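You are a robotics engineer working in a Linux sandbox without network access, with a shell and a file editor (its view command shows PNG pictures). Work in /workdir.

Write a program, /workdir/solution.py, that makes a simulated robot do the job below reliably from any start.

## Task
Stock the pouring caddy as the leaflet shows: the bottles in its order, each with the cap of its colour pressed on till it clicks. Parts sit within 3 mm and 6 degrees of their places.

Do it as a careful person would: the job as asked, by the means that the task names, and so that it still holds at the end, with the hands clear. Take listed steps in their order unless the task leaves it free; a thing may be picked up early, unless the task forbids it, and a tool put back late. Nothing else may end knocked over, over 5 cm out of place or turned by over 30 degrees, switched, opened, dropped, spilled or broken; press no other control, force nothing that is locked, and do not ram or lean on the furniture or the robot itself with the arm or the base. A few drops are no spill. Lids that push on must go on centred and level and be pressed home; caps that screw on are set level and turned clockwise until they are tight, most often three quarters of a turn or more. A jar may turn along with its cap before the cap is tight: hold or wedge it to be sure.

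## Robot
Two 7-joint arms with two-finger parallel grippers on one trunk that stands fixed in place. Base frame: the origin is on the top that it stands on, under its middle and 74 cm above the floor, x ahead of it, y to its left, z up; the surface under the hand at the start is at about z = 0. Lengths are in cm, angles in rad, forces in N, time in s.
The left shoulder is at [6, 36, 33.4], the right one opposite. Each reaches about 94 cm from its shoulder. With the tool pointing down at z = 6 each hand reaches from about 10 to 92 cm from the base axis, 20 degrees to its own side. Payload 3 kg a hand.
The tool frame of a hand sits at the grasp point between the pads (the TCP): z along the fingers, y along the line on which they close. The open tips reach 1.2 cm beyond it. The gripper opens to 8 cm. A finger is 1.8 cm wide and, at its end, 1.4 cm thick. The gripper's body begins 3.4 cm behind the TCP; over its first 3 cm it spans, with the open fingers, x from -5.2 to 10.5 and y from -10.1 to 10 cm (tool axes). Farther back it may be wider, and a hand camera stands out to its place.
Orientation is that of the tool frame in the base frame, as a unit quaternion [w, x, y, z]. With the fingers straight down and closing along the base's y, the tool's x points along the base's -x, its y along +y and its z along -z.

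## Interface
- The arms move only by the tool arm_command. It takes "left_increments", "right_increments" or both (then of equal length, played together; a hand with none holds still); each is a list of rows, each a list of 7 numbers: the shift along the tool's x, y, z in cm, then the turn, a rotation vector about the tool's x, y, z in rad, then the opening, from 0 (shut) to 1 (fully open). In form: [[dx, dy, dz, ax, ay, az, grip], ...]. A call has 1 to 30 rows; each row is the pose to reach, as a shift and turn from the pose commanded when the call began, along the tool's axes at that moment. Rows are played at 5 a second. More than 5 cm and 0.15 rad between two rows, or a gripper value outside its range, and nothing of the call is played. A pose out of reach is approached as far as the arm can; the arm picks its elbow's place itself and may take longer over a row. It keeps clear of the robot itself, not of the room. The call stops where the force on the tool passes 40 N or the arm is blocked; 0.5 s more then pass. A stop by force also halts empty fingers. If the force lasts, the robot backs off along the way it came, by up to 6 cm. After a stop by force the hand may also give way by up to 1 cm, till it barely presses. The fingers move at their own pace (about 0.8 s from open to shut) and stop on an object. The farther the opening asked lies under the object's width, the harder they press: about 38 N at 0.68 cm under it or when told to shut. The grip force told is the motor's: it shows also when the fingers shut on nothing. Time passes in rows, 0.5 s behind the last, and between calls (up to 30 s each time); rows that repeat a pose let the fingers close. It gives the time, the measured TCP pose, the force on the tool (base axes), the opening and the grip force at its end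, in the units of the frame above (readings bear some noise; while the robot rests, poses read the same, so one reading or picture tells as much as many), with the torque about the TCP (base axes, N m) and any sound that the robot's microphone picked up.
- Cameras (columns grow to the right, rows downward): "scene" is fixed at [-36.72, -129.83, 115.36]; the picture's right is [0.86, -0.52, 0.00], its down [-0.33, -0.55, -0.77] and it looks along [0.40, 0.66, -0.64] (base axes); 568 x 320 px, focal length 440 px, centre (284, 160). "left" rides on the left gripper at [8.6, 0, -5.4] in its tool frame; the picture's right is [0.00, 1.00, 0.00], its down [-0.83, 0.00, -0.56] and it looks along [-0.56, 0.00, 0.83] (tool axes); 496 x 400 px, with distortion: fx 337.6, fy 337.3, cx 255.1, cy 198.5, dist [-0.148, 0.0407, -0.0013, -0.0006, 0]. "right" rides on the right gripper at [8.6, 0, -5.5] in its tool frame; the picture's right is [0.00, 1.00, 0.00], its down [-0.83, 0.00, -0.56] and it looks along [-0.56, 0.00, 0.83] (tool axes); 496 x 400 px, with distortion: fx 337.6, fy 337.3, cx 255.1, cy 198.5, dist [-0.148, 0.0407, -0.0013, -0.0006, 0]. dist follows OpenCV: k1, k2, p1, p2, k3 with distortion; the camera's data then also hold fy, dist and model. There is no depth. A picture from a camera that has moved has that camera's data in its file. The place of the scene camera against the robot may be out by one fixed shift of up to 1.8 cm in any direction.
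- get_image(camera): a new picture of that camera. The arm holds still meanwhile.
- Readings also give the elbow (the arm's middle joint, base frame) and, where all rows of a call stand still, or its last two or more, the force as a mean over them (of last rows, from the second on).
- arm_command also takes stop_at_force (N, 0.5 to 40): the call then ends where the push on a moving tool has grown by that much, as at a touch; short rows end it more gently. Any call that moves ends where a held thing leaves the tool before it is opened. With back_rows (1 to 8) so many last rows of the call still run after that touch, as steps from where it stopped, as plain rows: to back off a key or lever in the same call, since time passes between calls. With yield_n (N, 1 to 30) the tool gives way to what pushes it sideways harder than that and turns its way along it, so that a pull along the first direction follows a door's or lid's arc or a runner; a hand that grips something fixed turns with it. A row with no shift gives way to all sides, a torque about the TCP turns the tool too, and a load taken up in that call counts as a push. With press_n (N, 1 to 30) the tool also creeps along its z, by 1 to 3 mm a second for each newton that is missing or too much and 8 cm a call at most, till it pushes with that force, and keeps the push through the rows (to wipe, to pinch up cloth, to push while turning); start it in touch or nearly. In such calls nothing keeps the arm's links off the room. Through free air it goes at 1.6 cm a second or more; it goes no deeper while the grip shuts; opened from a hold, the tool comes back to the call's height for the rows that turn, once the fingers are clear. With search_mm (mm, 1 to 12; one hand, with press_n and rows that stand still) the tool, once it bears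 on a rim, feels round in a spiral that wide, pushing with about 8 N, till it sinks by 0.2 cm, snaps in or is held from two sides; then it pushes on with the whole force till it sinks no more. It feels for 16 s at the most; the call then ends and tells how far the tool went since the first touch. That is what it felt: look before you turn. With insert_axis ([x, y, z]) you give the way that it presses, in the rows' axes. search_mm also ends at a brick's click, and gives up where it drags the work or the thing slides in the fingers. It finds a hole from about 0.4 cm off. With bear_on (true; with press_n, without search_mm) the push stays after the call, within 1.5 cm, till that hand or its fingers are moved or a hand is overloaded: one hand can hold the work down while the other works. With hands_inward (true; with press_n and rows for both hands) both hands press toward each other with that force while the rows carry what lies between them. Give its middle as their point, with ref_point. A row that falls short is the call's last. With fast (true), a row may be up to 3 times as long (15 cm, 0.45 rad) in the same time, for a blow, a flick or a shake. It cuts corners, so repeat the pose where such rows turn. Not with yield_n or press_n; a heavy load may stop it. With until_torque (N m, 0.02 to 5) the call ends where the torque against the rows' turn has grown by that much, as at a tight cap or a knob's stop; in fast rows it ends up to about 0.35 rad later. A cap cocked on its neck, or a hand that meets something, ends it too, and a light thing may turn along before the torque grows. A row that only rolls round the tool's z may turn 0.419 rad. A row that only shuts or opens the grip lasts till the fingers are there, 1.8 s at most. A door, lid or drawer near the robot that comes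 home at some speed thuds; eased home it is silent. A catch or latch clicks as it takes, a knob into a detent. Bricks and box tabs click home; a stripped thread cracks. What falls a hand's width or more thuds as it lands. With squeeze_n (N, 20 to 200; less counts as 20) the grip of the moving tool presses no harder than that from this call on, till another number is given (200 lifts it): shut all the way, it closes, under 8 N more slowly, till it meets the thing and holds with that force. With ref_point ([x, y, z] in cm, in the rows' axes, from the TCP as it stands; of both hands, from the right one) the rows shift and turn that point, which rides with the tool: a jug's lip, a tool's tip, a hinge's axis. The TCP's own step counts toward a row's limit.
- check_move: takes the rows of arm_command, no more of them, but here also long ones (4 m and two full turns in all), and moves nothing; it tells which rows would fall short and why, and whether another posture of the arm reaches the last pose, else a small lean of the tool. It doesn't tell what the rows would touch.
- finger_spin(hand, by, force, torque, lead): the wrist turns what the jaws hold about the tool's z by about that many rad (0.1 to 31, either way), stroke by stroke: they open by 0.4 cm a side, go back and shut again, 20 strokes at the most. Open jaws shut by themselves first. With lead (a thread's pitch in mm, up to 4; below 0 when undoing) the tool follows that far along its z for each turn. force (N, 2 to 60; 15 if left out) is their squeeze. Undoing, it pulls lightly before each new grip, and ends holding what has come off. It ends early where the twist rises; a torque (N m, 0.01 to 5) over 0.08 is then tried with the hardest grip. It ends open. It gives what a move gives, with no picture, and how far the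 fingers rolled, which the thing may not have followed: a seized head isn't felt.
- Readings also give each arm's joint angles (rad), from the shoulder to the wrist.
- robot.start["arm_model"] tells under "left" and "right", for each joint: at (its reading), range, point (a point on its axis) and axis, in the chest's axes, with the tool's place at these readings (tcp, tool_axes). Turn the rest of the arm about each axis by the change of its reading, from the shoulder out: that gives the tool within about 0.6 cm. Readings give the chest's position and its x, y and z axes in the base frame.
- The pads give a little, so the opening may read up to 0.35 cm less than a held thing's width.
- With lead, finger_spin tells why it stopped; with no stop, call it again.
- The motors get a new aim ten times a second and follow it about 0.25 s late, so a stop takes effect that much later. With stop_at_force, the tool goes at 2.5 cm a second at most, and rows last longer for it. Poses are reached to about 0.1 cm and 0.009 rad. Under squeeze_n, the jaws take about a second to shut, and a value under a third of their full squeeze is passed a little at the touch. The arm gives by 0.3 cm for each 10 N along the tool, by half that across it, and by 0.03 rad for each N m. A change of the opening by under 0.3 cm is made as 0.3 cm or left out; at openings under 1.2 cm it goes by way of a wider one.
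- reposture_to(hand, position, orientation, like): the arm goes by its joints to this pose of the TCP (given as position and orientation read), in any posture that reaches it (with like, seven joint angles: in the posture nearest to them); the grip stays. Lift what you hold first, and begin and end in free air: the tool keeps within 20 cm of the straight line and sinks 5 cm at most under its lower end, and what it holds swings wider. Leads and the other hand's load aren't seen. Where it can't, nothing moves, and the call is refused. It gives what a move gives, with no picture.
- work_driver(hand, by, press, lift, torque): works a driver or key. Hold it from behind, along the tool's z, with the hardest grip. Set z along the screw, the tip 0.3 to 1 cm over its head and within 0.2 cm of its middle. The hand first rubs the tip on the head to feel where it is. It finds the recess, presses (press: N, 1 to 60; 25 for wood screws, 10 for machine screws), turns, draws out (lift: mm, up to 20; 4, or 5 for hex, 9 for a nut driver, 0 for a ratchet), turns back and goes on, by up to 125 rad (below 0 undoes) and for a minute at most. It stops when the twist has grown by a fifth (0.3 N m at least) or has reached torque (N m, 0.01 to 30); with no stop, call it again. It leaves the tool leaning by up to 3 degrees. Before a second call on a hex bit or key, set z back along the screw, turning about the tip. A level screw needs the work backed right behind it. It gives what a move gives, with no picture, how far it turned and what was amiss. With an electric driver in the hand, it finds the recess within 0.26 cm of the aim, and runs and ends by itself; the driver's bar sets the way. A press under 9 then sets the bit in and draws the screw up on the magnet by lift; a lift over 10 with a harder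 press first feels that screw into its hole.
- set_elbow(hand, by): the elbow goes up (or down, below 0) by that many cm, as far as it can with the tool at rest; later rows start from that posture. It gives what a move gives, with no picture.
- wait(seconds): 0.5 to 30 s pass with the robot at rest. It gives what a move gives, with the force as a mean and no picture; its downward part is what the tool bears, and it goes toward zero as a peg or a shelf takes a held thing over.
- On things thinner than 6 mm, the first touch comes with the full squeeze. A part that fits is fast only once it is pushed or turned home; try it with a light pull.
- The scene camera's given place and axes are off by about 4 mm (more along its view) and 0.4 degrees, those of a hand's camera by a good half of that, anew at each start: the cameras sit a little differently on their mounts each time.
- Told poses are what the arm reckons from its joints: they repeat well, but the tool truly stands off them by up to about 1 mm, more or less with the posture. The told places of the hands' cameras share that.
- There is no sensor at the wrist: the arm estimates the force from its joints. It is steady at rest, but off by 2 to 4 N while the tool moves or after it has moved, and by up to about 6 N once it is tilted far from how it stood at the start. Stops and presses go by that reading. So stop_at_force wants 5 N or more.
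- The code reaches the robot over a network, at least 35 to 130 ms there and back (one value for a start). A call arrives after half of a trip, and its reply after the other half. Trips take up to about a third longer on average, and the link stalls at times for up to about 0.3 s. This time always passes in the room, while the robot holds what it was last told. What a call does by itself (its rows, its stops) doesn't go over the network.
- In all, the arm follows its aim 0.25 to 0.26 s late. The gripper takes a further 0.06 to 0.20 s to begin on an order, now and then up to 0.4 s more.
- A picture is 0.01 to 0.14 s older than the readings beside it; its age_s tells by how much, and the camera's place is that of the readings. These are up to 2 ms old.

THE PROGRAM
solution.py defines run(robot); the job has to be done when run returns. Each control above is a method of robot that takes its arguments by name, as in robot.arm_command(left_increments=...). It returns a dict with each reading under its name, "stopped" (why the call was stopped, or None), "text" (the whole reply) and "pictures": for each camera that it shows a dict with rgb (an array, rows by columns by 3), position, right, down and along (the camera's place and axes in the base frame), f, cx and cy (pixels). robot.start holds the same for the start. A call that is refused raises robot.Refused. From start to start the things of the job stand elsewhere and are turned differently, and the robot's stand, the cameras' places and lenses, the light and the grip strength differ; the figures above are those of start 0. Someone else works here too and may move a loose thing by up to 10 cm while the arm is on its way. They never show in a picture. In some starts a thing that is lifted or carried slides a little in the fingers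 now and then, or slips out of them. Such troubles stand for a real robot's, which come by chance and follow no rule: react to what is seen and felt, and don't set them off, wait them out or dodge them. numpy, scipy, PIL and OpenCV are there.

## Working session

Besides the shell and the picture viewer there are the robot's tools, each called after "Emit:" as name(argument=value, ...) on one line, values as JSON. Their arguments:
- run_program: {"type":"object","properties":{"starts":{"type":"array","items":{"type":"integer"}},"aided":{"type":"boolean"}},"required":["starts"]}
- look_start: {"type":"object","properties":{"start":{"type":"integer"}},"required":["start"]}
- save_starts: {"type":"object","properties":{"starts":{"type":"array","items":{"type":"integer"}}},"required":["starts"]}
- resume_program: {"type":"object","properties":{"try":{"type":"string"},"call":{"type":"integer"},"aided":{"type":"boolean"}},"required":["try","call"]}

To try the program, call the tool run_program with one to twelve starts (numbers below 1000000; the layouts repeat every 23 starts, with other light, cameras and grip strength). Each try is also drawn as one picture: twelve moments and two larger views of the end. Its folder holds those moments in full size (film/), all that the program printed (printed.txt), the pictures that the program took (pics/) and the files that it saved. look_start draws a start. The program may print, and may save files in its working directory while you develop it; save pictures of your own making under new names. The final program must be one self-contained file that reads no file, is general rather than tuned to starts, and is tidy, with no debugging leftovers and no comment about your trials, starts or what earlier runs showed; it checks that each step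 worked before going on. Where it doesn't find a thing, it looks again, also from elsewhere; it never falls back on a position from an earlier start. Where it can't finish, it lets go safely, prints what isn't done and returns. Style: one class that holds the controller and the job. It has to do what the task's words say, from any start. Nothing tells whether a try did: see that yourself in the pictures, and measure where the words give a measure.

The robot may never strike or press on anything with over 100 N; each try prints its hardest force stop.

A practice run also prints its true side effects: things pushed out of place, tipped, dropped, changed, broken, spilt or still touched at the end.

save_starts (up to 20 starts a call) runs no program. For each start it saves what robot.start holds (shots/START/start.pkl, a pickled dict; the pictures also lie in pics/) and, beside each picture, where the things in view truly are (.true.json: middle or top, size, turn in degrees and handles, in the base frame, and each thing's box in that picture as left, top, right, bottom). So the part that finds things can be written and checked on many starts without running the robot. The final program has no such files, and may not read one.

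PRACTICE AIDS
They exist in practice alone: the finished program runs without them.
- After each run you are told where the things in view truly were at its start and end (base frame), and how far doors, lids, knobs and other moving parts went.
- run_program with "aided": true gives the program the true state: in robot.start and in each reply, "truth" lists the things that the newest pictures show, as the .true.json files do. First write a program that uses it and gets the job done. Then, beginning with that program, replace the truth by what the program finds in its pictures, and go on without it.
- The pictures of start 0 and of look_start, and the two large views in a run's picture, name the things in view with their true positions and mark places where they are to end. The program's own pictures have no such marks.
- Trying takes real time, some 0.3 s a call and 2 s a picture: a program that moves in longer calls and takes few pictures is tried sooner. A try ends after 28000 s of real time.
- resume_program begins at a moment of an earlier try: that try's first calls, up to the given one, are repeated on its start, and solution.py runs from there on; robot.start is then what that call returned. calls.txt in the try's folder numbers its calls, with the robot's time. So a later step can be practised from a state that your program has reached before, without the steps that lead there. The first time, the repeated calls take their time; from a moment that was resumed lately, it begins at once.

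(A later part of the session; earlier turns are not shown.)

```bash
cd /workdir && cat src/60_seeing.py src/80_job.py
```

```text
    # ---- seeing

    def calibrate(self, hand, data):
        """Measures how the camera sits on its hand, from where it shows the open pads."""
        self.pad_views[hand].append(Picture(data, hand, np.eye(4), CAMERA, []))
        found = fit(Thing(PADS, "black", np.eye(4)), self.pad_views[hand], [], (0.14, 0.14, 0.3, 0.0015, 0.0015, 0.0015), CAMERA)
        if found.score > 0.5:
            self.mount[hand][:] = inverse(found.pose) @ CAMERA

    def picture(self, hand):
        self.call("wait", seconds=0.5)
        data = self.robot.get_image(camera=hand)["pictures"][hand]
        tool, gap = self.tool(hand), self.read(hand, "finger_gap")
        if gap > FULL_GAP - 0.05 and len(self.pad_views[hand]) < 5:
            self.calibrate(hand, data)
        arms = arm_solids(OTHER[hand], self.posture(OTHER[hand])) + arm_solids(hand, self.posture(hand), False)[:12]
        picture = Picture(data, hand, tool, self.mount[hand], finger_solids(tool, gap) + TRUNK + arms, self.wood[hand])
        picture.balance(self.solids())
        self.wood[hand] = picture.wood
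        return picture

    def look(self, points, distance, slants, headings=around(12), without=(), earlier=()):
        """A picture from the place that shows most of the points, away from where the earlier ones were taken."""
        eyes = np.array([shift(*points.mean(0)) @ turn("z", angle) @ turn("y", -slant) @ shift(z=distance)
                         for slant in slants for angle in headings]) @ DOWN @ turn("z", np.pi / 2)
        tools, solids = eyes @ inverse(CAMERA), self.solids(*without)
        shown = np.array([replace(self.pad_views["left"][0], tool=tool, robot=TRUNK + finger_solids(tool, FULL_GAP))
                         .shows(points, solids).mean() for tool in tools])
        view_costs = 8 * (1 - shown) + sum(4 * np.exp(-3 * norm(eyes[:, :3, 3] - old.eye) / distance) for old in earlier)
        for _ in range(4):
            options = []
            for hand in [self.load.hand] if self.load else HANDS:
                postures, index = solve_postures(hand, tools, 33)
                costs = self.effort(hand, postures) + view_costs[index]
                scene = self.scene(hand, self.parks(OTHER[hand])[0], CRUISE - 1.5)
                for batch in np.array_split(np.argsort(costs), len(costs) // 150 + 1) if len(costs) else ():
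                    free = batch[arm_room(hand, postures[batch], self.spheres(hand), *scene) > 1.5]
                    if len(free):
                        options.append((costs[free[0]], hand, postures[free[0]]))
                        break
            if options:
                _, hand, posture = min(options)
                with suppress(Setback):
                    self.travel(hand, posture, self.parks(OTHER[hand])[0])
                    return self.picture(hand)
        raise Setback("no place to look from")

    def overview(self, places, distance, slants=(0, 0.25, 0.5), earlier=()):
        """Pictures of the table around each of the places that can be looked at."""
        pictures = []
        for place in places:
            points = table_grid(np.subtract(place, 0.4 * distance), np.add(place, 0.45 * distance), 0.1 * distance).reshape(-1, 3)
            with suppress(Setback):
                pictures.append(self.look(points, distance, slants, earlier=earlier))
        return pictures

    def look_round(self, place, earlier=()):
        """Pictures of the table around a place from above and from two sides, other than the earlier ones."""
        pictures = []
        for slants in ((0, 0.25, 0.4), (0.5, 0.7), (0.5, 0.7)):
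            pictures += self.overview([place], 38, slants, [*earlier, *pictures])
        return pictures

    def move(self, thing, pose):
        """Notes a thing's pose, or with None that it is lost or lifted; what is in or on it goes along."""
        old, thing.pose = thing.pose, pose
        if old is not None:
            self.last_seen[thing] = carry(old, [thing.shape.middle])[0]
        for rider in self.things:
            if rider.base is thing and pose is not None and rider in self.done:
                self.move(rider, rider.goal)
            elif rider.base is thing and rider.pose is not None:
                self.move(rider, None if pose is None else pose @ inverse(old) @ rider.pose)

    def note(self, thing, sighting, base=None):
        """Takes a sighting for true if it is clear enough, and tells if it is; less will do in the thing's seat."""
        is_clear = sighting.score > thing.shape.sure * (0.7 if base and base is thing.host else 1)
        if is_clear:
            self.move(thing, sighting.pose)
            thing.base = base
        return is_clear

    def spot(self, thing, pictures, grid):
        """Searches the pictures for a thing in its usual rest somewhere on the grid; tells if it is there."""
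        solids = self.solids(thing)
        guesses = [replace(thing, pose=pose) for pose in likely_poses(thing, thing.shape.rests[0], pictures, grid, solids, 3)]
        return self.note(thing, best_of(sight(guess, pictures, solids, sliding(guess, 0.5)) for guess in guesses))

    def spot_leaflet(self, pictures, grid):
        """Finds the leaflet's stand by the strip of table that its foot covers."""
        covered = 1 - 2 * colour_map(pictures, "wood", grid, 0, self.solids())
        poses = best_footprints(covered, grid, LEAFLET.points, np.linspace(-0.3, 0.3, 31), 1)
        self.leaflet.pose = poses[0] if poses else None

    def spot_rack(self, pictures, grid):
        """Finds the rack by its dividers, and with it all that stands in it."""
        solids, sightings = self.solids(), []
        divider = Thing(DIVIDER, "teal")
        for pose in likely_poses(divider, shift(z=0.5), pictures, grid, solids, 2):
            pose = fit(replace(divider, pose=pose), pictures, solids, (0.4, 0.4, 0, 0, 0, 0.15)).pose
            for flip, slot in itertools.product((0, np.pi), RACK_SLOTS[:2]):
                guess = replace(self.rack, pose=pose @ turn("z", flip) @ inverse(slot))
                sightings.append(sight(guess, pictures, solids, (0.3, 0.3, 0, 0, 0, 0.06)))
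        if self.note(self.rack, best_of(sightings)):
            for thing, slot in zip((thing for thing in self.stock if thing.shape in (DIVIDER, STIRRER)), RACK_SLOTS):
                if thing.base is self.rack or thing not in self.last_seen:
                    thing.pose, thing.base = self.rack.pose @ slot, self.rack

    def survey(self):
        """Finds the caddy, then the leaflet, the stock and the bounds of the room."""
        pictures = []
        for place in itertools.product((27, 40, 15), (12, -15, 42, -42)):
            pictures += self.overview([place], 48)
            if pictures and self.spot(self.caddy, pictures, table_grid((0, -70), (60, 80))):
                break
        else:
            raise Setback("the caddy was not found")
        y = self.caddy.middle[1]
        self.grid = table_grid((-6, y - 70), (80, y + 70))
        places = [(x, y + side) for side, rows in zip((42, 14, -14, -42), itertools.cycle(((18, 50), (50, 18)))) for x in rows]
        pictures += self.overview(places, 46)
        self.move(self.caddy, fit(self.caddy, pictures, [], sliding(self.caddy, 0.3)).pose)
        near = self.grid[:, 40:-30]
        self.spot_leaflet(pictures, table_grid((36, y - 40), (64, y + 40)))
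        self.spot_rack(pictures, near)
        for thing in sorted(self.stock, key=lambda thing: (thing.shape is CAP, -thing.shape.sure)):
            if thing.shape not in (DIVIDER, STIRRER):
                self.spot(thing, pictures, near)
        self.faced = {thing for thing in self.stock if thing.shape is not CAP}
        self.free, room = chart_table(pictures, self.grid, self.solids())
        self.room_solids = room + (UNSEEN_ROOM[1:2] if self.leaflet.pose is None else [])

    def find(self, thing):
        """Looks for a lost thing: around where it was last, then all over the table, from ever new sides."""
        y, last = self.grid[..., 1].mean(), self.last_seen.get(thing)
        places = [] if last is None else [last[:2]] * 2
        pictures = []
        for place in places + [(x, y + side) for side in (0, 34, -34) for x in (52, 20)]:
            pictures += self.look_round(place, pictures)
            if pictures:
                self.locate(thing, pictures[-6:], table_grid(np.subtract(place, 24), np.add(place, 24)))
            if thing.pose is not None:
                if last is not None and norm(thing.middle - last) < 0.5:
                    self.faint.add(thing)
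                self.faced.discard(thing)
                self.given_up.discard(thing)
                return
        self.missed[thing].clear()
        self.given_up.add(thing)
        raise Setback(f"the {thing} was not found")

    def locate(self, thing, pictures, grid):
        """Notes where the pictures show a lost thing: in its seat, in the rack, or anyhow and anywhere on the grid."""
        if thing is self.caddy:
            self.spot(thing, pictures, self.grid)
        elif thing is self.rack or thing.shape in (DIVIDER, STIRRER) and thing not in self.last_seen:
            self.spot_rack(pictures, self.grid)
        else:
            alike = [solid for other in self.things if other.colour == thing.colour and other.pose is not None for solid in other.solids]
            seated, racked = self.sight_seated(thing, pictures), self.sight_racked(thing, pictures)
            best = clearest(best_of((seated, racked)), sight_fallen(thing, pictures, grid, self.solids(), alike, self.missed[thing]))
            if best is seated or best is racked:
                self.note(thing, best, thing.host if best is seated else self.rack)
            elif self.note(thing, best) and self.caddy.pose is not None:
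                is_sunk = Solids(self.caddy.solids).room(carry(best.pose[None], thing.shape.skin), np.zeros(1)) < -0.5
                thing.base = self.caddy if is_sunk and abs(best.pose[2, 2]) > 0.95 else None

    def find_lost(self, due):
        """Finds what has got lost, since it may be in the way; only the thing that is due must be found."""
        for thing in self.things:
            if thing.pose is None and not (self.load and self.load.thing is thing):
                if thing in (due, self.caddy):
                    self.find(thing)
                elif thing in self.last_seen and thing not in self.done | self.given_up:
                    with suppress(Setback):
                        self.find(thing)

    def sight_racked(self, thing, pictures):
        """The best sighting of the thing in a free slot of the rack."""
        slots = self.rack.pose @ RACK_SLOTS if self.rack.pose is not None and thing.shape in (DIVIDER, STIRRER) else ()
        taken = [other.pose[:3, 3] for other in self.stock if other.base is self.rack and other.pose is not None]
        return best_of(self.resight(replace(thing, pose=slot, base=self.rack), pictures, self.solids())
                       for slot in slots if all(norm(slot[:3, 3] - foot) > 2 for foot in taken))

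    def sight_seated(self, thing, pictures):
        """The best sighting of the thing in its seat or stuck on its way in."""
        def at(height, aside, along):
            spread = aside, aside, along, aside / 4, aside / 4, 0.02 * (thing.shape.spins < ROUND)
            return sight(replace(thing, pose=shift(z=height) @ thing.goal), pictures, self.solids(thing), spread)

        if not self.is_ready(thing):
            return best_of(())
        return clearest(best_of(at(0, aside, 0.05) for aside in (0.06, 0.12)), *(at(share * thing.shape.entry, 0.12, 0.4) for share in (0.5, 1)))

    def resight(self, thing, pictures, solids):
        """Looks for a thing close to where it is taken to be: leaning in the rack, slid on a level surface, or askew."""
        if thing.base is self.rack:
            return sight(thing, pictures, solids, (0.08, 0.04, 0.04, 0.025, 0.012, 0.01), thing.pose, TRUST)
        if thing.is_level:
            return sight(thing, pictures, solids, sliding(thing, 0.3), trust=TRUST)
        askew, level = sight(thing, pictures, solids, *tumbling(thing, 0.15), TRUST), laid_down(thing.shape, thing.pose)
        if thing.base or apart(thing.shape, thing.pose, level) > 1:
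            return askew
        return clearest(self.resight(replace(thing, pose=level), pictures, solids), askew)

    def review(self, picture, wanted):
        """Refits the wanted thing and the loose ones in a picture, and notices those that are gone from their places."""
        lost = []
        for thing in self.things:
            if thing.pose is None or thing is self.leaflet or thing.base and thing is not wanted:
                continue
            solids = self.solids(thing) + (self.held().solids if self.load else [])
            shown = picture.shows(thing.probes, solids)
            least = 0.7 if thing is not wanted else 0.05 if thing is self.caddy else 0.3
            if shown.mean() > least and norm(picture.eye - thing.middle) < 40:
                found = self.resight(thing, [picture], solids)
                is_bare = likeness(picture.tones(thing.probes[shown]), "wood").mean() > 0.6
                if found.score > 0.5 * thing.shape.sure:
                    self.move(thing, found.pose)
                elif shown.mean() > 0.7 and not thing.base and thing not in self.faint and (thing is wanted or is_bare):
                    lost.append(thing)
        for thing in lost:
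            self.move(thing, None)
        if lost:
            raise Setback(f"the {lost[0]} is no longer where it was")

    def face(self, thing):
        """Finds out on which side a hollow thing has its mouth, by looking at the sides that may have it."""
        shape, pictures = thing.shape, []
        twins = shift(*shape.middle) @ turn("y", around(shape.mouth.twins)) @ shift(*-shape.middle)
        evidence, headings = np.zeros(len(twins)), around(24)
        for _ in range(5):
            doubtful = twins[evidence > evidence.max() - 0.1]
            outwards = unit(carry(thing.pose @ doubtful, shape.mouth.rim).mean(1) - thing.middle)
            is_facing = ((turn("z", headings) @ turn("y", -0.7))[:, :3, 2] @ outwards.T).max(1) > 0.5
            if len(doubtful) == 1 or not is_facing.any():
                break
            pictures.append(self.look(thing.probes, 27, (0.6, 0.75), headings[is_facing], [thing], pictures))
            self.review(pictures[-1], thing)
            evidence += [openness(pictures[-1], replace(thing, pose=thing.pose @ twin), self.solids(thing)) for twin in twins]
        thing.pose = thing.pose @ twins[np.argmax(evidence)]
        self.faced.add(thing)

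    # ---- the job

    def is_ready(self, thing):
        """Tells if what the thing belongs in or on is in its own place."""
        return thing.host.pose is not None and (thing.host is self.caddy or thing.host in self.done)

    def is_seated(self, thing):
        """Tells if the thing was last seen in its seat."""
        if thing.pose is None or thing.base is not thing.host or thing.shape is CAP:
            return False
        off = inverse(thing.goal) @ thing.pose
        return norm(off[:3, 3]) < 0.35 and lean(off) < 0.09

    def recover(self):
        """Gets the hands clear of the table after a setback."""
        for hand in HANDS:
            if self.load and self.load.hand == hand:
                with suppress(Setback):
                    self.check_load()
            if not self.load and self.opening[hand] == 0:
                self.set_fingers(hand, max(self.read(hand, "finger_gap") + 0.8, 1.3))
            self.rise(hand)
            if not self.load and self.opening[hand] < FULL_GAP:
                self.set_fingers(hand, FULL_GAP)

    def check_seat(self, thing, pictures):
        """Counts the thing as done if the pictures show it in its seat; else it is stuck or lost."""
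        self.done.discard(thing)
        if not self.note(thing, self.sight_seated(thing, pictures), thing.host):
            self.move(thing, None)
        elif self.is_seated(thing):
            self.done.add(thing)
            self.move(thing, thing.goal)

    def step(self, thing):
        """Takes the thing one move nearer to its seat."""
        self.find_lost(thing)
        if not self.load and thing.shape.mouth and thing not in self.faced:
            self.face(thing)
        if self.is_seated(thing):
            self.done.add(thing)
            return
        if not self.load:
            self.take(thing)
        hand, is_due = self.load.hand, self.load.thing is thing
        self.deliver(thing)
        if is_due and thing.base and thing not in self.done:
            self.move(thing, None)
            picture = self.picture(hand)
            self.review(picture, self.caddy)
            self.check_seat(thing, [picture])

    def put_in(self, thing):
        """Works on a thing until it is in its seat, cannot be found or has been tried often enough."""
        self.setbacks = 0
        for _ in range(ATTEMPTS):
            try:
                self.step(thing)
            except Setback as setback:
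                print(f"{thing}: {setback}")
                self.setbacks, self.misses = self.setbacks + 1, self.misses + 1
                self.recover()
            if thing in self.done or {thing, self.caddy} & self.given_up:
                break
        if self.load:
            self.let_go()

    def inspect(self):
        """Checks that all that has been put in the caddy is still in its seat; a cap has been checked by its click."""
        if pictures := self.caddy.pose is not None and self.look_round(self.caddy.middle[:2]):
            self.note(self.caddy, sight(self.caddy, pictures, self.solids(self.caddy), sliding(self.caddy, 0.3)))
            for thing in self.stock:
                if thing in self.done and thing.shape is not CAP and self.is_ready(thing):
                    self.check_seat(thing, pictures)

    def start_up(self):
        """Lifts both hands and draws them back from whatever stands ahead."""
        for hand in HANDS:
            self.calibrate(hand, self.robot.start["pictures"][hand])
            pose = self.tool(hand)
            pose[2, 3] = max(pose[2, 3], 39)
            self.glide(hand, pose)
            pose[0, 3] = min(pose[0, 3], 44)
            self.glide(hand, pose)

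    def work(self):
        try:
            self.start_up()
            self.survey()
            for _ in range(PASSES):
                self.given_up.clear()
                for thing in self.stock:
                    if thing not in self.done and (thing.host is self.caddy or thing.host in self.done):
                        self.put_in(thing)
                self.inspect()
                if self.done == set(self.stock):
                    break
            for hand in HANDS:
                self.park(hand, self.parks(hand)[0])
        except Setback as setback:
            print(f"Stopped: {setback}")
            if self.load:
                self.let_go()
        for thing in self.stock:
            if thing not in self.done:
                print(f"Not done: the {thing} is not in its place.")


def run(robot):
    CaddyStocker(robot).work()
```

```bash
cd /workdir && cat src/20_arms.py src/30_kit.py
```

```text
# ---------------------------------------------------------------------------------- the arms

HANDS = ("left", "right")
OTHER = {"left": "right", "right": "left"}
ARM_FOOT = {"left": shift(6, 36, 0.1), "right": shift(6, -36, 0.1)}
# Each link's frame in that of the link before, and how joint readings map to their turns.
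LINK_STEPS = [shift(*offset) @ turn("x", twist * np.pi / 2) for offset, twist in (
    ((0, 0, 33.3), 0), ((0, 0, 0), -1), ((0, -31.6, 0), 1), ((8.25, 0, 0), 1),
    ((-8.25, 38.4, 0), -1), ((0, 0, 0), 1), ((8.8, 0, 0), 1))]
JOINT_SIGN = {"left": np.array([-1, 1, -1, -1, -1, -1, -1]), "right": np.array([1, 1, 1, -1, 1, -1, 1])}
JOINT_ZERO = {"left": np.pi * np.array([0, 0, 0, 0, 0, 1, -0.25]), "right": np.pi * np.array([0, 0, 0, 0, 0, 1, 0.25])}
TOOL_STEP = {"left": shift(z=20.72) @ turn("z", 1.25 * np.pi), "right": shift(z=20.72) @ turn("z", 0.75 * np.pi)}
JOINT_LOW = np.array([-2.86, -1.72, -2.86, 0.45, -2.86, -0.57, -3.64])
JOINT_HIGH = np.array([2.86, 1.72, 2.86, 3.03, 2.86, 2.45, 2.07])
# Out of the way, pointing sideways, with the shoulder's housing set along x or along y.
PARKS = np.array([[-1.3, -0.1, 0, 1.9, 0, 1.3, -0.8], [0, -0.2, -1.4, 1.9, 0, 1.3, -0.8]])
DOWN = turn("y", np.pi)
CAMERA = shift(8.57, 0, -5.54) @ turn("y", -0.5974) @ turn("z", np.pi / 2)
FULL_GAP = 8.0


def beads(start, end, radius, count):
    return [(*point, radius) for point in np.linspace(start, end, count)]


LINK_SPHERES = {
    1: [(0, 0, -15.9, 5.5), (0, 0, -11.2, 4.9), (0, -1.1, -6.4, 4.8), (0, -3.2, -2.1, 5.7), (0, -8, 1.5, 5.7), (0, -3, 0, 5.6)],
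    2: [(0, -1.7, 7.5, 6.1), (0, -3.4, 4.4, 6.0), (0, -7, 1.9, 5.8)] + beads((0, -11, 0), (0, -19, 0), 5.8, 3),
    3: beads((0, 0, -12), (0, 0, -8), 5.8, 2) + beads((3, 2, -4), (8.25, 6, 0), 5.8, 3),
    4: beads((0, 0, 6), (-5, 4, 2), 5.8, 3) + beads((-8.25, 8, 0), (-8.25, 12, 0), 5.8, 2),
    5: (beads((0, 0, -26), (0, 2, -20), 5.8, 3) + beads((0, 6, -16), (0, 6.3, -13), 4.2, 2)
        + beads((0, 6, -8.9), (0, 7.4, -4.6), 3.4, 2) + [(0, 4, 0, 5.1), (0, 8.1, 0.6, 4.8)]),
    6: [(-1.7, -1.2, 0.9, 5.2), (5, 0, 0, 5.3)] + beads((9, -2.9, 0), (8.4, 4.4, 0), 4.6, 3)}
HAND_SPHERES = np.array(
    beads((0, 0, -13.3), (0, 0, -16), 4.6, 2) + beads((0, -6.8, -12.7), (0, 6.8, -12.7), 2.2, 5)
    + [bead for z in (-5.8, -8.0, -10.0) for bead in beads((0, -8, z), (0, 8, z), 2.3, 9)]
    + [bead for x in (-1.1, 1.1) for bead in beads((x, -9.2, -4.45), (x, 9.2, -4.45), 1.05, 13)]
    + [bead for y in (-0.9, 0.9) for bead in beads((-4.3, y, -5.2), (-4.3, y, -7.4), 1.15, 3)]
    + beads((3.5, 0, -9.1), (7.2, 0, -7.6), 0.9, 3) + [(9.2, 0, -6.6, 2.1)])
FINGER_SPHERES = np.array(
    [(x, y, z, 0.48) for x in (-0.45, 0.45) for y in (0.48, 0.95) for z in (0.72, -0.05)]
    + [(x, y, z, r) for x in (-0.4, 0.4) for y, z, r in ((1.4, -1.0, 0.6), (1.9, -1.9, 0.7))] + [(0, 1.8, -2.8, 1.0)])
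# The arms' feet and columns, and the camera mast between them.
TRUNK = [solid for foot in ARM_FOOT.values() for solid in (
    drum(7.3, 0, 4, foot), drum(6.1, 0, 20, foot),
    box((-15.5, -9.5, 0), (1, 9.5, 1.5), foot), box((-14, -7.5, 0), (0, 7.5, 11), foot))] + [
    drum(4.9, 0, 8), box((-11, -2.8, 8), (7.5, 2.8, 11.2)), box((-45, -2.5, 11), (2.5, 2.5, 110))]
# The robot will not bring a hand or a link within this berth of its other links, or of a zone round each foot.
BERTH = 1.75
FOOT_ZONES = [drum(8.9, 0, 14.1, foot)._replace(pad=BERTH) for foot in ARM_FOOT.values()]


def link_frames(hand, postures):
    """For each posture the frames of the seven links (1 to 7) and of the tool (8)."""
    angles = np.atleast_2d(postures) * JOINT_SIGN[hand] + JOINT_ZERO[hand]
    turns = turn("z", angles)
    frames = [np.broadcast_to(ARM_FOOT[hand], (len(angles), 4, 4))]
    for joint, step in enumerate(LINK_STEPS):
        frames.append(frames[-1] @ step @ turns[:, joint])
    return np.stack(frames + [frames[-1] @ TOOL_STEP[hand]], axis=1)


def tool_at(hand, posture):
    return link_frames(hand, posture)[0, 8]


def link_spheres(frames, links):
    spheres = [np.array(LINK_SPHERES[link]) for link in links]
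    centres = [carry(frames[:, link], own[:, :3]) for link, own in zip(links, spheres)]
    return np.concatenate(centres, axis=1), np.concatenate(spheres)[:, 3]


def hand_spheres(gap):
    finger = FINGER_SPHERES + (0, gap / 2, 0, 0)
    return np.vstack([HAND_SPHERES, finger, finger * (1, -1, 1, 1)])


def arm_solids(hand, posture, with_hand=True):
    frames = link_frames(hand, posture)
    centres, radii = link_spheres(frames, LINK_SPHERES)
    gripper = [box((-5.3, -10.3, -18), (11, 10.3, 1.2), frames[0, 8])] if with_hand else []
    return balls(np.c_[centres[0], radii]) + gripper


def finger_solids(tool, gap):
    return [box(low, high, tool @ turn("z", side) @ shift(y=gap / 2)) for side in (0, np.pi) for low, high in (
        ((-0.9, 0, -0.55), (0.9, 1.4, 1.2)), ((-1, 0.7, -1.6), (1, 2.3, -0.55)), ((-1.05, 0, -3.4), (1.05, 2.7, -1.6)))]


def outer_room(frames, spheres, solids):
    """For each posture the gap from the arm, with a margin, and from the tool's spheres to the solids."""
    return np.minimum(solids.room(*link_spheres(frames, range(2, 7))) - 0.8, solids.room(carry(frames[:, 8], spheres[:, :3]), spheres[:, 3]))


def inner_room(frames, spheres, zones):
    """For each posture the gap beyond the berth from the arm to itself and to the zones; a load needs no berth."""
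    bare = len(HAND_SPHERES) + 2 * len(FINGER_SPHERES)
    (upper, upper_radii), (wrist, wrist_radii) = link_spheres(frames, (1, 2)), link_spheres(frames, (5, 6))
    gripper, radii = carry(frames[:, 8], spheres[:, :3]), spheres[:, 3] + BERTH * (np.arange(len(spheres)) < bare)
    far, far_radii = np.hstack([wrist[:, 3:], gripper]), np.r_[wrist_radii[3:] + BERTH, radii]
    return np.min([sphere_gap(far, far_radii, upper, upper_radii), sphere_gap(gripper[:, 7:], spheres[7:, 3], wrist[:, :5], wrist_radii[:5]),
                   zones.room(gripper[:, :bare], spheres[:bare, 3]), zones.room(*link_spheres(frames, range(3, 7)))], axis=0)


def arm_room(hand, postures, spheres, solids, zones=None):
    """For each posture the room to spare; that toward the robot's own berth counts double, since it does no harm to meet it."""
    frames = link_frames(hand, postures)
    return np.minimum(outer_room(frames, spheres, solids), 2 * inner_room(frames, spheres, zones) if zones else np.inf)


def limit_room(postures):
    return np.minimum(postures - JOINT_LOW, JOINT_HIGH - postures)


def solve_postures(hand, tools, steps=65):
    """The postures that reach each tool pose, sampled over the last joint: (postures, pose index)."""
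    last = np.linspace(-2.8, 2.8, steps)
    wrist = (tools @ inverse(TOOL_STEP[hand]))[:, None] @ inverse(LINK_STEPS[6] @ turn("z", last))
    index, last = np.repeat(np.arange(len(tools)), steps), np.tile(last, len(tools))
    wrist = wrist.reshape(-1, 4, 4)
    shoulder = np.einsum("nab,na->nb", wrist[:, :3, :3], (ARM_FOOT[hand] @ LINK_STEPS[0])[:3, 3] - wrist[:, :3, 3])
    upper, fore = np.hypot(31.6, 8.25), np.hypot(38.4, 8.25)
    with np.errstate(invalid="ignore"):
        elbow = (np.arccos((upper ** 2 + fore ** 2 - norm(shoulder) ** 2) / (2 * upper * fore))
                 - np.pi - np.arctan(8.25 / 31.6) - np.arctan(8.25 / 38.4))
        across = 8.25 - 8.25 * np.cos(elbow) - 31.6 * np.sin(elbow)
        along = 8.25 * np.sin(elbow) - 31.6 * np.cos(elbow) - 38.4
        roll = np.arcsin(shoulder[:, 2] / across)
    real = np.isfinite(roll)
    index, last, wrist, shoulder, elbow, across, along, roll = (
        values[real] for values in (index, last, wrist, shoulder, elbow, across, along, roll))
    found = []
    for fifth in (roll, np.pi - roll):
        sixth = np.arctan2(along, across * np.cos(fifth)) - np.arctan2(shoulder[:, 1], shoulder[:, 0])
        chain = LINK_STEPS[3] @ turn("z", elbow) @ LINK_STEPS[4] @ turn("z", fifth) @ LINK_STEPS[5] @ turn("z", sixth)
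        axes = wrist[:, :3, :3] @ np.swapaxes(chain[:, :3, :3], 1, 2)
        for side in (1, -1):
            found.append(np.c_[np.arctan2(side * axes[:, 1, 2], side * axes[:, 0, 2]), side * lean(axes),
                               np.arctan2(side * axes[:, 2, 1], -side * axes[:, 2, 0]), elbow, fifth, sixth, last])
    middle = (JOINT_LOW + JOINT_HIGH) / 2
    postures = ((np.vstack(found) - JOINT_ZERO[hand]) * JOINT_SIGN[hand] - middle + np.pi) % (2 * np.pi) - np.pi + middle
    allowed = limit_room(postures).min(1) > 0.04
    return postures[allowed], np.tile(index, 4)[allowed]


def posture_cost(postures, start):
    """Low for postures that are near the start, far from the limits and not contorted."""
    return (0.5 * np.abs(postures - start).max(-1) + 1.5 * np.exp(-limit_room(postures) / 0.12).sum(-1)
            + np.abs(postures) @ (0.05, 0.1, 0.25, 0, 0.15, 0, 0))


def follow(hand, postures, legs):
    """For each posture those through which the tool reaches its pose of each leg in turn, and how many legs it can follow."""
    path, sound = [], []
    for goals in legs:
        for _ in range(2):
            frames = link_frames(hand, postures)
            tools = frames[:, 8]
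            error = np.c_[(goals - tools)[:, :3, 3] / 100, np.cross(tools[:, :3, :3], goals[:, :3, :3], axis=1).sum(2) / 2]
            axes = frames[:, 1:8, :3, 2] * JOINT_SIGN[hand][:, None]
            levers = np.dstack([np.cross(axes, tools[:, None, :3, 3] - frames[:, 1:8, :3, 3]) / 100, axes])
            step = (levers @ np.linalg.solve(np.swapaxes(levers, 1, 2) @ levers + 1e-4 * np.eye(6), error[..., None]))[..., 0]
            postures = postures + step
        path.append(postures)
        sound.append((np.abs(step).max(1) < 0.02) & (limit_room(postures).min(1) > 0.03))
    return np.stack(path, axis=1), np.cumprod(sound, axis=0).sum(0)


# ----------------------------------------------------------------------------------- the kit

# A convex piece of a thing's outline. Its colour gates the search for its edges ("own" is the
# thing's colour); light is +1 or -1 if it is known to be lighter or darker than what is around it.
Part = namedtuple("Part", "points colour light", defaults=("own", 0))
# A way to hold a thing: the tool's pose in the thing's frame and the width between the pads.
# In a loose grip the thing may twist, so that is good only for taking it to a handier place.
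Grip = namedtuple("Grip", "pose width cost loose", defaults=(False,))
# A hollow thing has the same outline in so many poses turned about its y. Its mouth tells them apart:
# the points inside are darker than those on the rim by more than shade.
Mouth = namedtuple("Mouth", "twins rim inside shade", defaults=(0.15,))
ROUND = 24
UPRIGHT, ON_SIDE, ON_FACE, ON_HEAD = np.eye(4), turn("y", -np.pi / 2), turn("x", np.pi / 2), turn("y", np.pi)
ACROSS = turn("z", np.pi / 2)


def lathe(*profile, at=(0, 0)):
    return np.array([(at[0] + r * np.cos(a), at[1] + r * np.sin(a), z) for r, z in profile for a in around(32)])


def block(width, depth, *heights, at=(0, 0)):
    return np.array([(at[0] + i * width / 2, at[1] + j * depth / 2, z) for i in (-1, 1) for j in (-1, 1) for z in heights])


def border(width, depth, height):
    """Points round a rectangle."""
    ring = lathe((1, 0))
    return ring / np.abs(ring).max(1, keepdims=True) * (width / 2, depth / 2, 0) + height * UP


def blade(*profile):
    """A 3 mm plate in the xz plane, from half widths and heights."""
    return np.array([(i * half, j * 0.15, z) for half, z in profile for i in (-1, 1) for j in (-1, 1)])


def grips(width, *ways, cost=0.0, frame=UPRIGHT):
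    """Grips that close along y, from (tilt in degrees toward x, TCP x, TCP z), each with the camera on either side."""
    return [Grip(frame @ shift(x, 0, z) @ turn("y", np.radians(tilt)) @ DOWN @ turn("z", side), width, cost + min(abs(tilt) / 15, 3))
            for tilt, x, z in ways for side in (0, np.pi)]


def all_round(width, *spots, frame=UPRIGHT):
    """Grips on each of the spots (x, z), tilted from above to below."""
    return grips(width, *((tilt, x, z) for tilt in range(0, 181, 15) for x, z in spots), cost=2, frame=frame)


def opening_for(grip):
    return max(grip.width + 0.9, 1.3)


def is_over_table(tools, grip):
    """In which of the tool poses the hand points downward and is clear of the table."""
    spheres = hand_spheres(opening_for(grip))
    return (tools[:, 2, 2] < -0.4) & ((carry(tools, spheres[:, :3])[..., 2] - spheres[:, 3]).min(1) > 0.05)


def with_load(spheres, thing, grip):
    own = thing.shape.spheres
    return np.vstack([spheres, np.c_[carry(inverse(grip.pose), own[:, :3]), own[:, 3]]])


@dataclass(frozen=True, eq=False)
class Shape:
    """A kind of thing, in a frame that stands on the middle of its foot as it does in the caddy."""
    name: str
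    parts: list
    solids: list
    spins: int = 2       # Turns about z under which it looks the same.
    grips: list = ()
    lies: list = (UPRIGHT,)  # How it can rest on a table, the usual way first.
    entry: float = 2.1   # Height over its seat at which it starts to slide in.
    sure: float = 0.15   # Score from which a sighting of it counts.
    spares: list = ()    # More grips, for when it has fallen over or is hemmed in.
    squeeze: int = 200
    corner: tuple = ()   # For sharp edges: x and y of the corner that goes in first, negated for a socket,
    cant: float = 0.7    # and how much lower than the far side that corner is held.
    mouth: Mouth = None

    @cached_property
    def points(self):
        return np.vstack([part.points for part in self.parts])

    @cached_property
    def middle(self):
        return (self.points.min(0) + self.points.max(0)) / 2

    @cached_property
    def radius(self):
        return norm(self.points - self.middle).max()

    @cached_property
    def clearing(self):
        """How far a hand goes straight up from it, or with it, before it may go sideways."""
        return max(self.entry, 1.8) + 0.8

    @cached_property
    def probes(self):
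        """Points spread through its first part."""
        points = self.parts[0].points
        return points[np.random.default_rng(0).integers(len(points), size=(60, 3))].mean(1)

    @cached_property
    def skin(self):
        """Its outermost points and some between them."""
        rng = np.random.default_rng(0)
        pairs, shares = self.points[rng.integers(len(self.points), size=(2, 120))], rng.uniform(size=(120, 1))
        return np.vstack([self.points[::1 + len(self.points) // 80], shares * pairs[0] + (1 - shares) * pairs[1]])

    @cached_property
    def turns(self):
        return turn("z", around(self.spins))

    @cached_property
    def spare_grips(self):
        """The spares in which the open hand is clear of the thing."""
        hands = [hand_spheres(opening_for(grip)) for grip in self.spares]
        return [grip for grip, hand in zip(self.spares, hands) if Solids(self.solids).room(carry(grip.pose[None], hand[:, :3]), hand[:, 3]) > 0.2]

    @cached_property
    def ways_in(self):
        """For each corner that can lead: that corner, and the poses over the rim that edge it in.

        They are: canted above the opening, the corner dipped into it, the corner pressed against
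        the opening's sides, upright, and centred.
        """
        ways, dip = [], 0.65 * self.cant
        for spin, side in itertools.product(self.turns[::max(self.spins // 12, 1)], (1, -1)):
            half = np.array([side * self.corner[0], self.corner[1], 0])
            corner, slope, outward = carry(spin, [half * np.sign(self.corner[0]), np.divide(
                self.cant / 2 * np.sign(self.corner[0]), half, out=np.zeros(3), where=half != 0), np.sign(half)])
            canted = shift(*corner) @ motion(np.r_[0, 0, 0, np.cross(UP, slope)]) @ shift(*-corner)
            steps = shifts([out * outward - depth * UP for out, depth in ((-0.3, -0.3), (-0.3, dip), (0.2, dip), (0.2, dip + 0.25), (0, dip + 0.45))])
            ways.append((corner, steps @ ([canted] * 3 + [UPRIGHT] * 2)))
        return ways

    @cached_property
    def rests(self):
        """Its poses on a table, with its middle over the origin."""
        centred = [pose @ shift(*-self.middle) for pose in self.lies]
        return [shift(z=-carry(pose, self.points)[:, 2].min()) @ pose for pose in centred]

    def best_rest(self, grip):
        """The index of the first rest in which a hand with that grip is clear of the table."""
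        return next((index for index, rest in enumerate(self.rests) if is_over_table(rest @ self.turns @ grip.pose, grip).any()), len(self.rests))

    @cached_property
    def spheres(self):
        half = self.points.max(0) - self.middle
        radius = half.min() if half.min() > 0.5 else 0.6
        spots = [np.linspace(radius - size, size - radius, int(np.ceil(size / radius - 0.1))) if size > 1.1 * radius else [0] for size in half]
        return np.array([(*self.middle + spot, 1.15 * radius + 0.1) for spot in itertools.product(*spots)])


ORDER = ("green", "red", "yellow", "purple", "orange", "blue")
DECK, FLOOR, RACK_TOP = 3.2, 1.1, 2.5
SURFACES = np.array([0, RACK_TOP, DECK])
WELLS = [(u, 4.2) for u in (-13.5, -8.1, -2.7, 2.7, 8.1, 13.5)]
POCKET, CUP_HOLE, STRAINER_HOLE, POST = (-11.8, -3.4), (-3.6, -3.4), (3.2, -3.4), (10.0, -3.4)
SLOTS = [(15.5, -1.6), (15.5, -5.2)]
RIBS = (-1.3, 1.3)
RACK_SLOTS = [shift(u, 0, 0.5) @ turn("z", np.pi / 2) for u in (-7.5, -2.5, 2.5, 7.5)]

CADDY = Shape(
    "caddy",
    [Part(block(35.6, 15, 0, DECK), light=-1), Part(block(35.6, 15, DECK), None), Part(block(3.18, 3.18, 4.2, at=POST), None, 1),
     Part(block(7.94, 5.14, DECK, at=POCKET), None), *(Part(block(1.87, 0.42, DECK, at=at), None, -1) for at in SLOTS),
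     *(Part(lathe((r, DECK), at=at), None) for at, r in [(CUP_HOLE, 1.96), (STRAINER_HOLE, 1.25)] + [(at, 1.85) for at in WELLS])],
    [box((-17.8, -7.5, 0), (17.8, 7.5, DECK)), box((-1.6, -1.6, DECK), (1.6, 1.6, 4.2), shift(*POST))], spins=1, sure=0.3)
LEAFLET = Shape("leaflet", [Part(block(15, 42, 0, at=(7.5, 0)))], [box((0, -21.5, 0), (13, 21.5, 30.5), turn("y", np.pi / 6))])
RACK = Shape("rack", [Part(block(19, 6, RACK_TOP), None), Part(block(19, 6, 0, RACK_TOP), None, -1)],
             [box((-9.5, -3, 0), (9.5, 3, RACK_TOP))], spins=1)
BOTTLE = Shape(
    "bottle",
    [Part(lathe((1.7, 0), (1.8, 0.15), (1.8, 6.0), (1.65, 6.5), (1.2, 7.0))),
     Part(lathe((1.13, 7.0), (1.13, 8.0)), "white"), Part(lathe((0.48, 8.0), (0.2, 9.8)), "white")],
    [drum(1.8, 0, 6.4), drum(1.4, 6.4, 7), drum(1.13, 7, 8), drum(0.4, 8, 9.8)], ROUND,
    grips(2.26, (0, 0, 8.25), (20, 0.2, 8.45), (35, 0.4, 8.5)) + grips(3.6, (45, 0.3, 5.5), cost=1), [UPRIGHT, ON_SIDE], sure=0.11,
    spares=grips(2.26, (50, 0.4, 8.4), (63, 0.4, 8.3), cost=2) + all_round(3.6, (0.3, 1.5), (0.3, 3.5), (0.3, 5.5)), squeeze=20)
CAP = Shape(
    "cap", [Part(lathe((0.85, 0), (0.85, 2.15), (0.65, 2.4)))], [drum(0.85, 0, 2.4)], ROUND,
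    grips(1.7, (0, 0, 1.9), (45, 0.75, 1.55), (90, 0.5, 1.2), (135, 0.2, 0.9), (180, 0, 0.5)),
    [ON_SIDE, UPRIGHT, ON_HEAD], entry=1.8, sure=0.27, mouth=Mouth(2, lathe((0.65, 0)), lathe((0.2, 0))))
SPLIT_CUP = Shape(
    "split cup", [Part(block(5, 7.8, 0, 5), None), Part(block(5, 7.8, 5), None, 1)],
    [box((-2.5, -3.9, 0), (2.5, 3.9, 0.3))] + [box(low, high, turn("z", side)) for side in (0, np.pi) for low, high in (
        ((2.2, -3.9, 0), (2.5, 3.9, 5)), ((-2.5, 3.6, 0), (2.5, 3.9, 5)))],
    grips=grips(0.3, (0, 0, 4.7), *((side * tilt, side * x, 4.9) for tilt, x in ((20, 0.4), (40, 0.8)) for side in (-1, 1)), frame=shift(y=3.75)),
    lies=[UPRIGHT, ON_SIDE, ON_FACE, ON_HEAD], sure=0.3, corner=(2.5, 3.9), mouth=Mouth(4, border(4.7, 7.5, 5), border(3.4, 6.2, 5)),
    spares=all_round(5, (0, 0.5), (0, 4.5), (2.9, 0.6), (2.9, 4.4), frame=ACROSS))
DIVIDER = Shape(
    "divider", [Part(blade((2.15, 0), (2.15, 4.9), (1.1, 6.6)))], [box((-2.15, -0.15, 0), (2.15, 0.15, 5.7)), box((-1.4, -0.15, 5.7), (1.4, 0.15, 6.6))],
    grips=grips(0.3, (0, 0, 6.3)) + grips(0.3, (12, 2.2, 5.4), (18, 2.1, 5.6), (25, 2.0, 5.8), (35, 1.7, 6.1), cost=0.5),
    lies=[ON_FACE], entry=4.7, corner=(2.15, 0), spares=all_round(4.3, (1.2, 4.9), frame=ACROSS))
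STIRRER = Shape(
    "stirrer", [Part(block(1.8, 0.3, 0, 11.5), None)], [box((-0.9, -0.15, 0), (0.9, 0.15, 11.5))],
    grips=grips(0.3, *((tilt, 0, 10.6) for tilt in (0, 20, 40, 60))) + grips(1.8, (0, 0, 10.6), (20, 0, 10.6), (40, 0, 10.6), cost=2, frame=ACROSS),
    lies=[ON_FACE], sure=0.3, corner=(0.9, 0), cant=0.6, spares=all_round(1.8, (1.2, 10.6), (1.2, 6.5), (1.2, 0.9), frame=ACROSS))
CANVAS = Shape(
    "canvas", [Part(block(5, 5, 0, 1.8), light=-1)], [box((-2.5, -2.5, 0), (2.5, 2.5, 1.8))], 4,
    grips(5, (0, 0, 1.45), (0, 1.2, 1.7), (20, 0, 1.7), (20, 1.2, 1.7), (35, 0.8, 1.7), (50, 0.8, 1.7)), [UPRIGHT, ON_SIDE, ON_HEAD],
    entry=1.0, sure=0.25, corner=(-1.65, -1.65), cant=0.45, mouth=Mouth(2, border(4.1, 4.1, 0), border(1.6, 1.6, 0)),
    spares=all_round(5, (0, 0.3), (2.1, 0.3), (2.1, 1.5)), squeeze=30)
STRAINER = Shape(
    "strainer", [Part(lathe((2.4, 4.4), (2.4, 5.3))), Part(lathe((1.1, 0), (1.2, 0.2), (1.2, 2.4)))],
    [drum(1.2, 0, 2.6), drum(1.8, 2.6, 4.0), drum(2.4, 4.0, 5.3)], ROUND, grips(4.8, (0, 0, 5.1), (20, 0, 5.2), (35, 0, 5.2), (50, 0, 5.2)),
    [UPRIGHT, turn("y", -1.29), ON_HEAD], spares=all_round(4.8, (0.2, 4.85)) + all_round(2.4, (0.2, 0.6)), squeeze=20)
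MEASURING_CUP = Shape(
    "measuring cup", [Part(lathe((1.9, 0), (1.9, 4.8)))], [drum(1.9, 0, 4.8)], ROUND,
    grips(3.8, (0, 0, 4.4), (20, 0, 4.4), (35, 0, 4.4), (50, 0, 4.4)), [UPRIGHT, ON_SIDE, ON_HEAD],
    sure=0.2, corner=(1.9, 0), mouth=Mouth(2, lathe((1.76, 4.8)), lathe((1.2, 4.8)), 0.03),
    spares=all_round(3.8, (0.3, 0.4), (0.3, 2.4), (0.3, 4.4)), squeeze=20)
PAD_PROFILE = [(0.947, -0.589)] + [(0.377 + 0.57 * np.cos(a), 0.566 + 0.57 * np.sin(a)) for a in np.linspace(0, np.pi / 2, 5)]
PADS = Shape("open pads", [Part(np.array([(i * x, side * y, z) for x, z in PAD_PROFILE for i in (-1, 1) for y in (4.04, 4.91)]), None, -1)
                           for side in (-1, 1)], [])


@dataclass(eq=False)
class Thing:
    shape: Shape
    colour: str
    pose: np.ndarray = None   # None while it is lost or in a hand.
    host: "Thing" = None      # What it belongs in or on,
    seat: np.ndarray = None   # and where, in that thing's frame.
    base: "Thing" = None      # What it is in or on now.

    def __str__(self):
        return f"{self.colour} {self.shape.name}"

    @property
    def middle(self):
        return carry(self.pose, [self.shape.middle])[0]

    @property
    def probes(self):
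        return carry(self.pose, self.shape.probes)

    @property
    def solids(self):
        return [solid._replace(pose=self.pose @ solid.pose) for solid in self.shape.solids]

    @property
    def is_level(self):
        """Tells if it is taken to lie in one of its rests."""
        return np.isclose(np.array(self.shape.lies)[:, 2, 2], self.pose[2, 2], 0, 1e-6).any()

    @property
    def goal(self):
        return self.host.pose @ self.seat


def stock_list(caddy):
    """The things that go into the caddy, in the order of the leaflet's steps."""
    def thing(shape, colour, host, at, height, angle=0.0):
        return Thing(shape, colour, None, host, shift(*at, height) @ turn("z", angle))

    bottles = [thing(BOTTLE, colour, caddy, well, FLOOR) for colour, well in zip(ORDER, WELLS)]
    cup = thing(SPLIT_CUP, "white", caddy, POCKET, FLOOR, np.pi / 2)
    return [*bottles, *(thing(CAP, bottle.colour, bottle, (0, 0), 8.0) for bottle in bottles),
            cup, *(thing(DIVIDER, "teal", cup, (0, rib), 0.3) for rib in RIBS),
            thing(CANVAS, "black", caddy, POST, DECK), thing(STRAINER, "pink", caddy, STRAINER_HOLE, FLOOR),
            thing(MEASURING_CUP, "sky", caddy, CUP_HOLE, FLOOR), *(thing(STIRRER, "birch", caddy, slot, FLOOR) for slot in SLOTS)]
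```

```bash
cd /workdir && grep -n "def ramp" -A4 src/*.py; cat dev/zz.py; cat dev/ed.py; cat dev/p.sh; cat dev/hook.py | head -120
```

```text
src/40_vision.py:28:def ramp(values, middle, width):
src/40_vision.py-29-    return np.clip((values - middle) / width + 0.5, 0, 1)
src/40_vision.py-30-
src/40_vision.py-31-
src/40_vision.py-32-def likeness(tones, colour):
"zz.py half cols RUN:call:idx ... : zoom round a thing, with its outline as known before the fit"
from v import *
ims=[]; half=int(sys.argv[1]); W=135; sc=W/half; runs={}
for spec in sys.argv[3:]:
    run,n,i=spec.split(':'); R=runs.setdefault(run,None) or Run(run); runs[run]=R; n=max(k for k in R.shots if k<=int(n)); P=R.picture(n); c=R.world(n); t=c.stock[int(i)]
    if c.load and c.load.thing is t: t=c.held()
    u=P.project([t.middle])[0]; M=np.array([[-sc,0,W+sc*u[0]],[0,-sc,W+sc*u[1]]])
    im=cv2.warpAffine(P.data['rgb'],M,(2*W,2*W),flags=cv2.INTER_CUBIC)
    for q in P.project(outline(P,t,c.solids(t))[0])[::2]: cv2.circle(im,tuple(np.int32(M@[*q,1])),1,(0,255,0),-1)
    cv2.putText(im,f'{run[9:]}:{n}',(3,14),0,.5,(255,0,0),1); ims.append(im)
mont(ims,int(sys.argv[2]),'/workdir/pics/m.png',1)
def sub(p, old, new, count=1):
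    p='/workdir/src/'+p; s=open(p).read(); assert old in s, (p, old[:60]); open(p,'w').write(s.replace(old,new,count))
def cut(p, a, b, new):
    p='/workdir/src/'+p; s=open(p).read(); i=s.index(a); j=s.index(b,i) if b else len(s); open(p,'w').write(s[:i]+new+s[j:])
#!/bin/bash
# p.sh RUN [from [to]] : compact printed.txt
grep -v "stops so far" /workdir/runs/$1/log.txt | sed -e 's/; the commanded.*//' -e 's/the force on the tool changed by as much as was asked/touch/' -e 's/ q\[.*//' -e 's/  */ /g' -e 's/stopped in //' -e 's/arm_command: //' -e 's/\[ /[/g' | awk -v a=${2:-0} -v b=${3:-99999} '{ if (match($0,/^(== | )\[[0-9]+\]/)) { s=$0; sub(/^[^[]*\[/,"",s); n=s+0 } if (n>=a && n<=b) print }' | grep -v "^Not done" | cut -c1-${W:-170}


# ==== DEV HOOK (not in the final build)
import pickle as _pickle, time as _time, traceback as _tb, base64 as _b64, zlib as _zlib
np.set_printoptions(precision=2, suppress=True, linewidth=220)
_LOG = open("log.txt", "w", buffering=1) if __name__ != "__off__" else None
_print = print
def print(*a): _print(*a, file=_LOG)
_NAMES = {"caddy": "pouring caddy", "split cup": "split cup", "divider": "cup divider", "stirrer": "paint stirrer",
          "measuring cup": "measuring cup", "strainer": "flower strainer", "canvas": "small black canvas"}


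class _Recorder:
    def __init__(self, robot, first=0):
        self._r, self.log, self.n = robot, [], first
        self.Refused, self.start = robot.Refused, robot.start
        self.log.append(("start", {}, self.slim(robot.start)))
        self.truth = robot.start.get("truth")
        self.first = first

    @staticmethod
    def slim(r):
        r = dict(r)
        if r.get("pictures"):
            r["pictures"] = {c: {k: v for k, v in p.items() if k != "rgb"} for c, p in r["pictures"].items()}
        return r

    def __getattr__(self, name):
        def f(**kw):
            self.n += 1
            try:
                r = getattr(self._r, name)(**kw)
            except self._r.Refused as e:
                self.log.append((name, kw, str(e))); print(f"  [{self.n}] REFUSED", name, str(e)[:150])
                raise
            self.log.append((name, kw, self.slim(r)))
            if r.get("truth") is not None: self.truth = r["truth"]
            if r.get("stopped"): print(f"  [{self.n}] STOP {name}: {r['stopped'].split('; the commanded')[0].replace('the force on the tool changed by as much as was asked', 'touch')}")
            if r.get("heard"): print(f"  [{self.n}] HEARD {r['heard']}")
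            for line in (r.get("text") or "").split("\n"):
                if line and not line.startswith(("clock", "left", "right", "chest", "stops so far", "heard")) and name != "get_image" and "stopped" not in line[:10].lower(): print(f"  [{self.n}] TEXT {line[:200]}")
            return r
        return f


_clearest, _scores = clearest, []
def clearest(*s):
    _scores.append(np.array([x.score for x in s])); return _clearest(*s)


_openness, _open = openness, []
def openness(*a):
    _open.append(_openness(*a)); return _open[-1]


class _Dev(CaddyStocker):
    current = None
    notes, states, t0 = [], {}, _time.time()

    def say(self, *a):
        print(f"  [{self.robot.n}]", *a)

    def true_of(self, thing, near):
        name = _NAMES.get(thing.shape.name) or f"{thing.colour} {'paint bottle' if thing.shape is BOTTLE else 'spout cap'}"
        T = [t for t in self.robot.truth or [] if t["name"] == name]
        return min(T, key=lambda t: norm(np.array(t["centre"]) - near), default=None)

    def err(self, thing):
        if thing is None or thing.pose is None: return ""
        t = self.true_of(thing, thing.middle)
        return f"{thing} err {thing.middle - t['centre']} tilt {t['tilt']}" if t else ""

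    def plain(self):
        index = lambda t: None if t is None else self.things.index(t)
        return dict(things=[(t.pose, index(t.base)) for t in self.things], mount={h: m.copy() for h, m in self.mount.items()},
                    load=self.load and (index(self.load.thing), self.load.hand, tuple(self.load.grip)), wood=dict(self.wood))

    def picture(self, hand):
        p = super().picture(hand)
        self.notes.append((self.robot.n, self.plain()))
        return p

    def plan_pick(self, thing, avoid=()):
        t = _time.process_time(); r = super().plan_pick(thing, avoid)
        if not r: return self.say(f"no pick for {thing} {thing.middle}")
        self.say(f"pick {thing} {thing.middle} {r.hand} lean {np.degrees(lean(r.pose @ r.grip.pose @ DOWN)):.0f} w{r.grip.width} cost {r.cost:.1f} q{r.posture} cpu {_time.process_time() - t:.1f}")
        return r

    def resight(self, thing, picture, solids):
        r = super().resight(thing, picture, solids)
        if thing is self.current or r.score < 0.6 * thing.shape.sure or thing is self.caddy and norm((r.pose - thing.pose)[:3, 3]) > 0.15: self.say(f"resight {thing} {r.score:.2f} d {six_of(inverse(thing.pose) @ r.pose) * (1, 1, 1, 57.3, 57.3, 57.3)}")
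        return r

    def settle(self, hand, goal, point, tolerance):
        n = self.robot.n; super().settle(hand, goal, point, tolerance)
        self.say(f"settle x{self.robot.n - n} miss {(carry(goal, [point]) - carry(self.tool(hand), [point]))[0]} rot {six_of(inverse(goal) @ self.tool(hand))[3:] * 57.3}", self.err(self.current) if not self.load else "")

    def aim(self, host):
        g = self.load.grip.pose; h = host and host.pose
        _scores.clear(); super().aim(host)
        d = six_of(inverse(self.load.grip.pose) @ g)
        self.say(f"aim {_scores[0]} gap {self.read(self.load.hand, 'finger_gap'):.2f} dgrip {d[:3]} {d[3:] * 57.3} dhost {host and (host.pose - h)[:3, 3]}", self.err(self.held()), self.err(host))

    def place(self, put, host):
        self.say(f"put {'seat' if host else 'stopover'} {put.pose[:3, 3]} cost {put.cost:.1f} q{put.posture}")
        super().place(put, host)

    def set_fingers(self, hand, opening, **options):
        if self.load and opening > 0:
            self.say(f"release at {self.held().pose[:3, 3] - self.load.thing.goal[:3, 3]} F {self.read(hand, 'wrist_force')}")
        super().set_fingers(hand, opening, **options)

    def edge_in(self, rim):
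        self._rim = rim
        try: super().edge_in(rim)
        finally: self._rim = None

    _rim = None
    def glide(self, hand, *goals, **options):
        r = super().glide(hand, *goals, **options)
```

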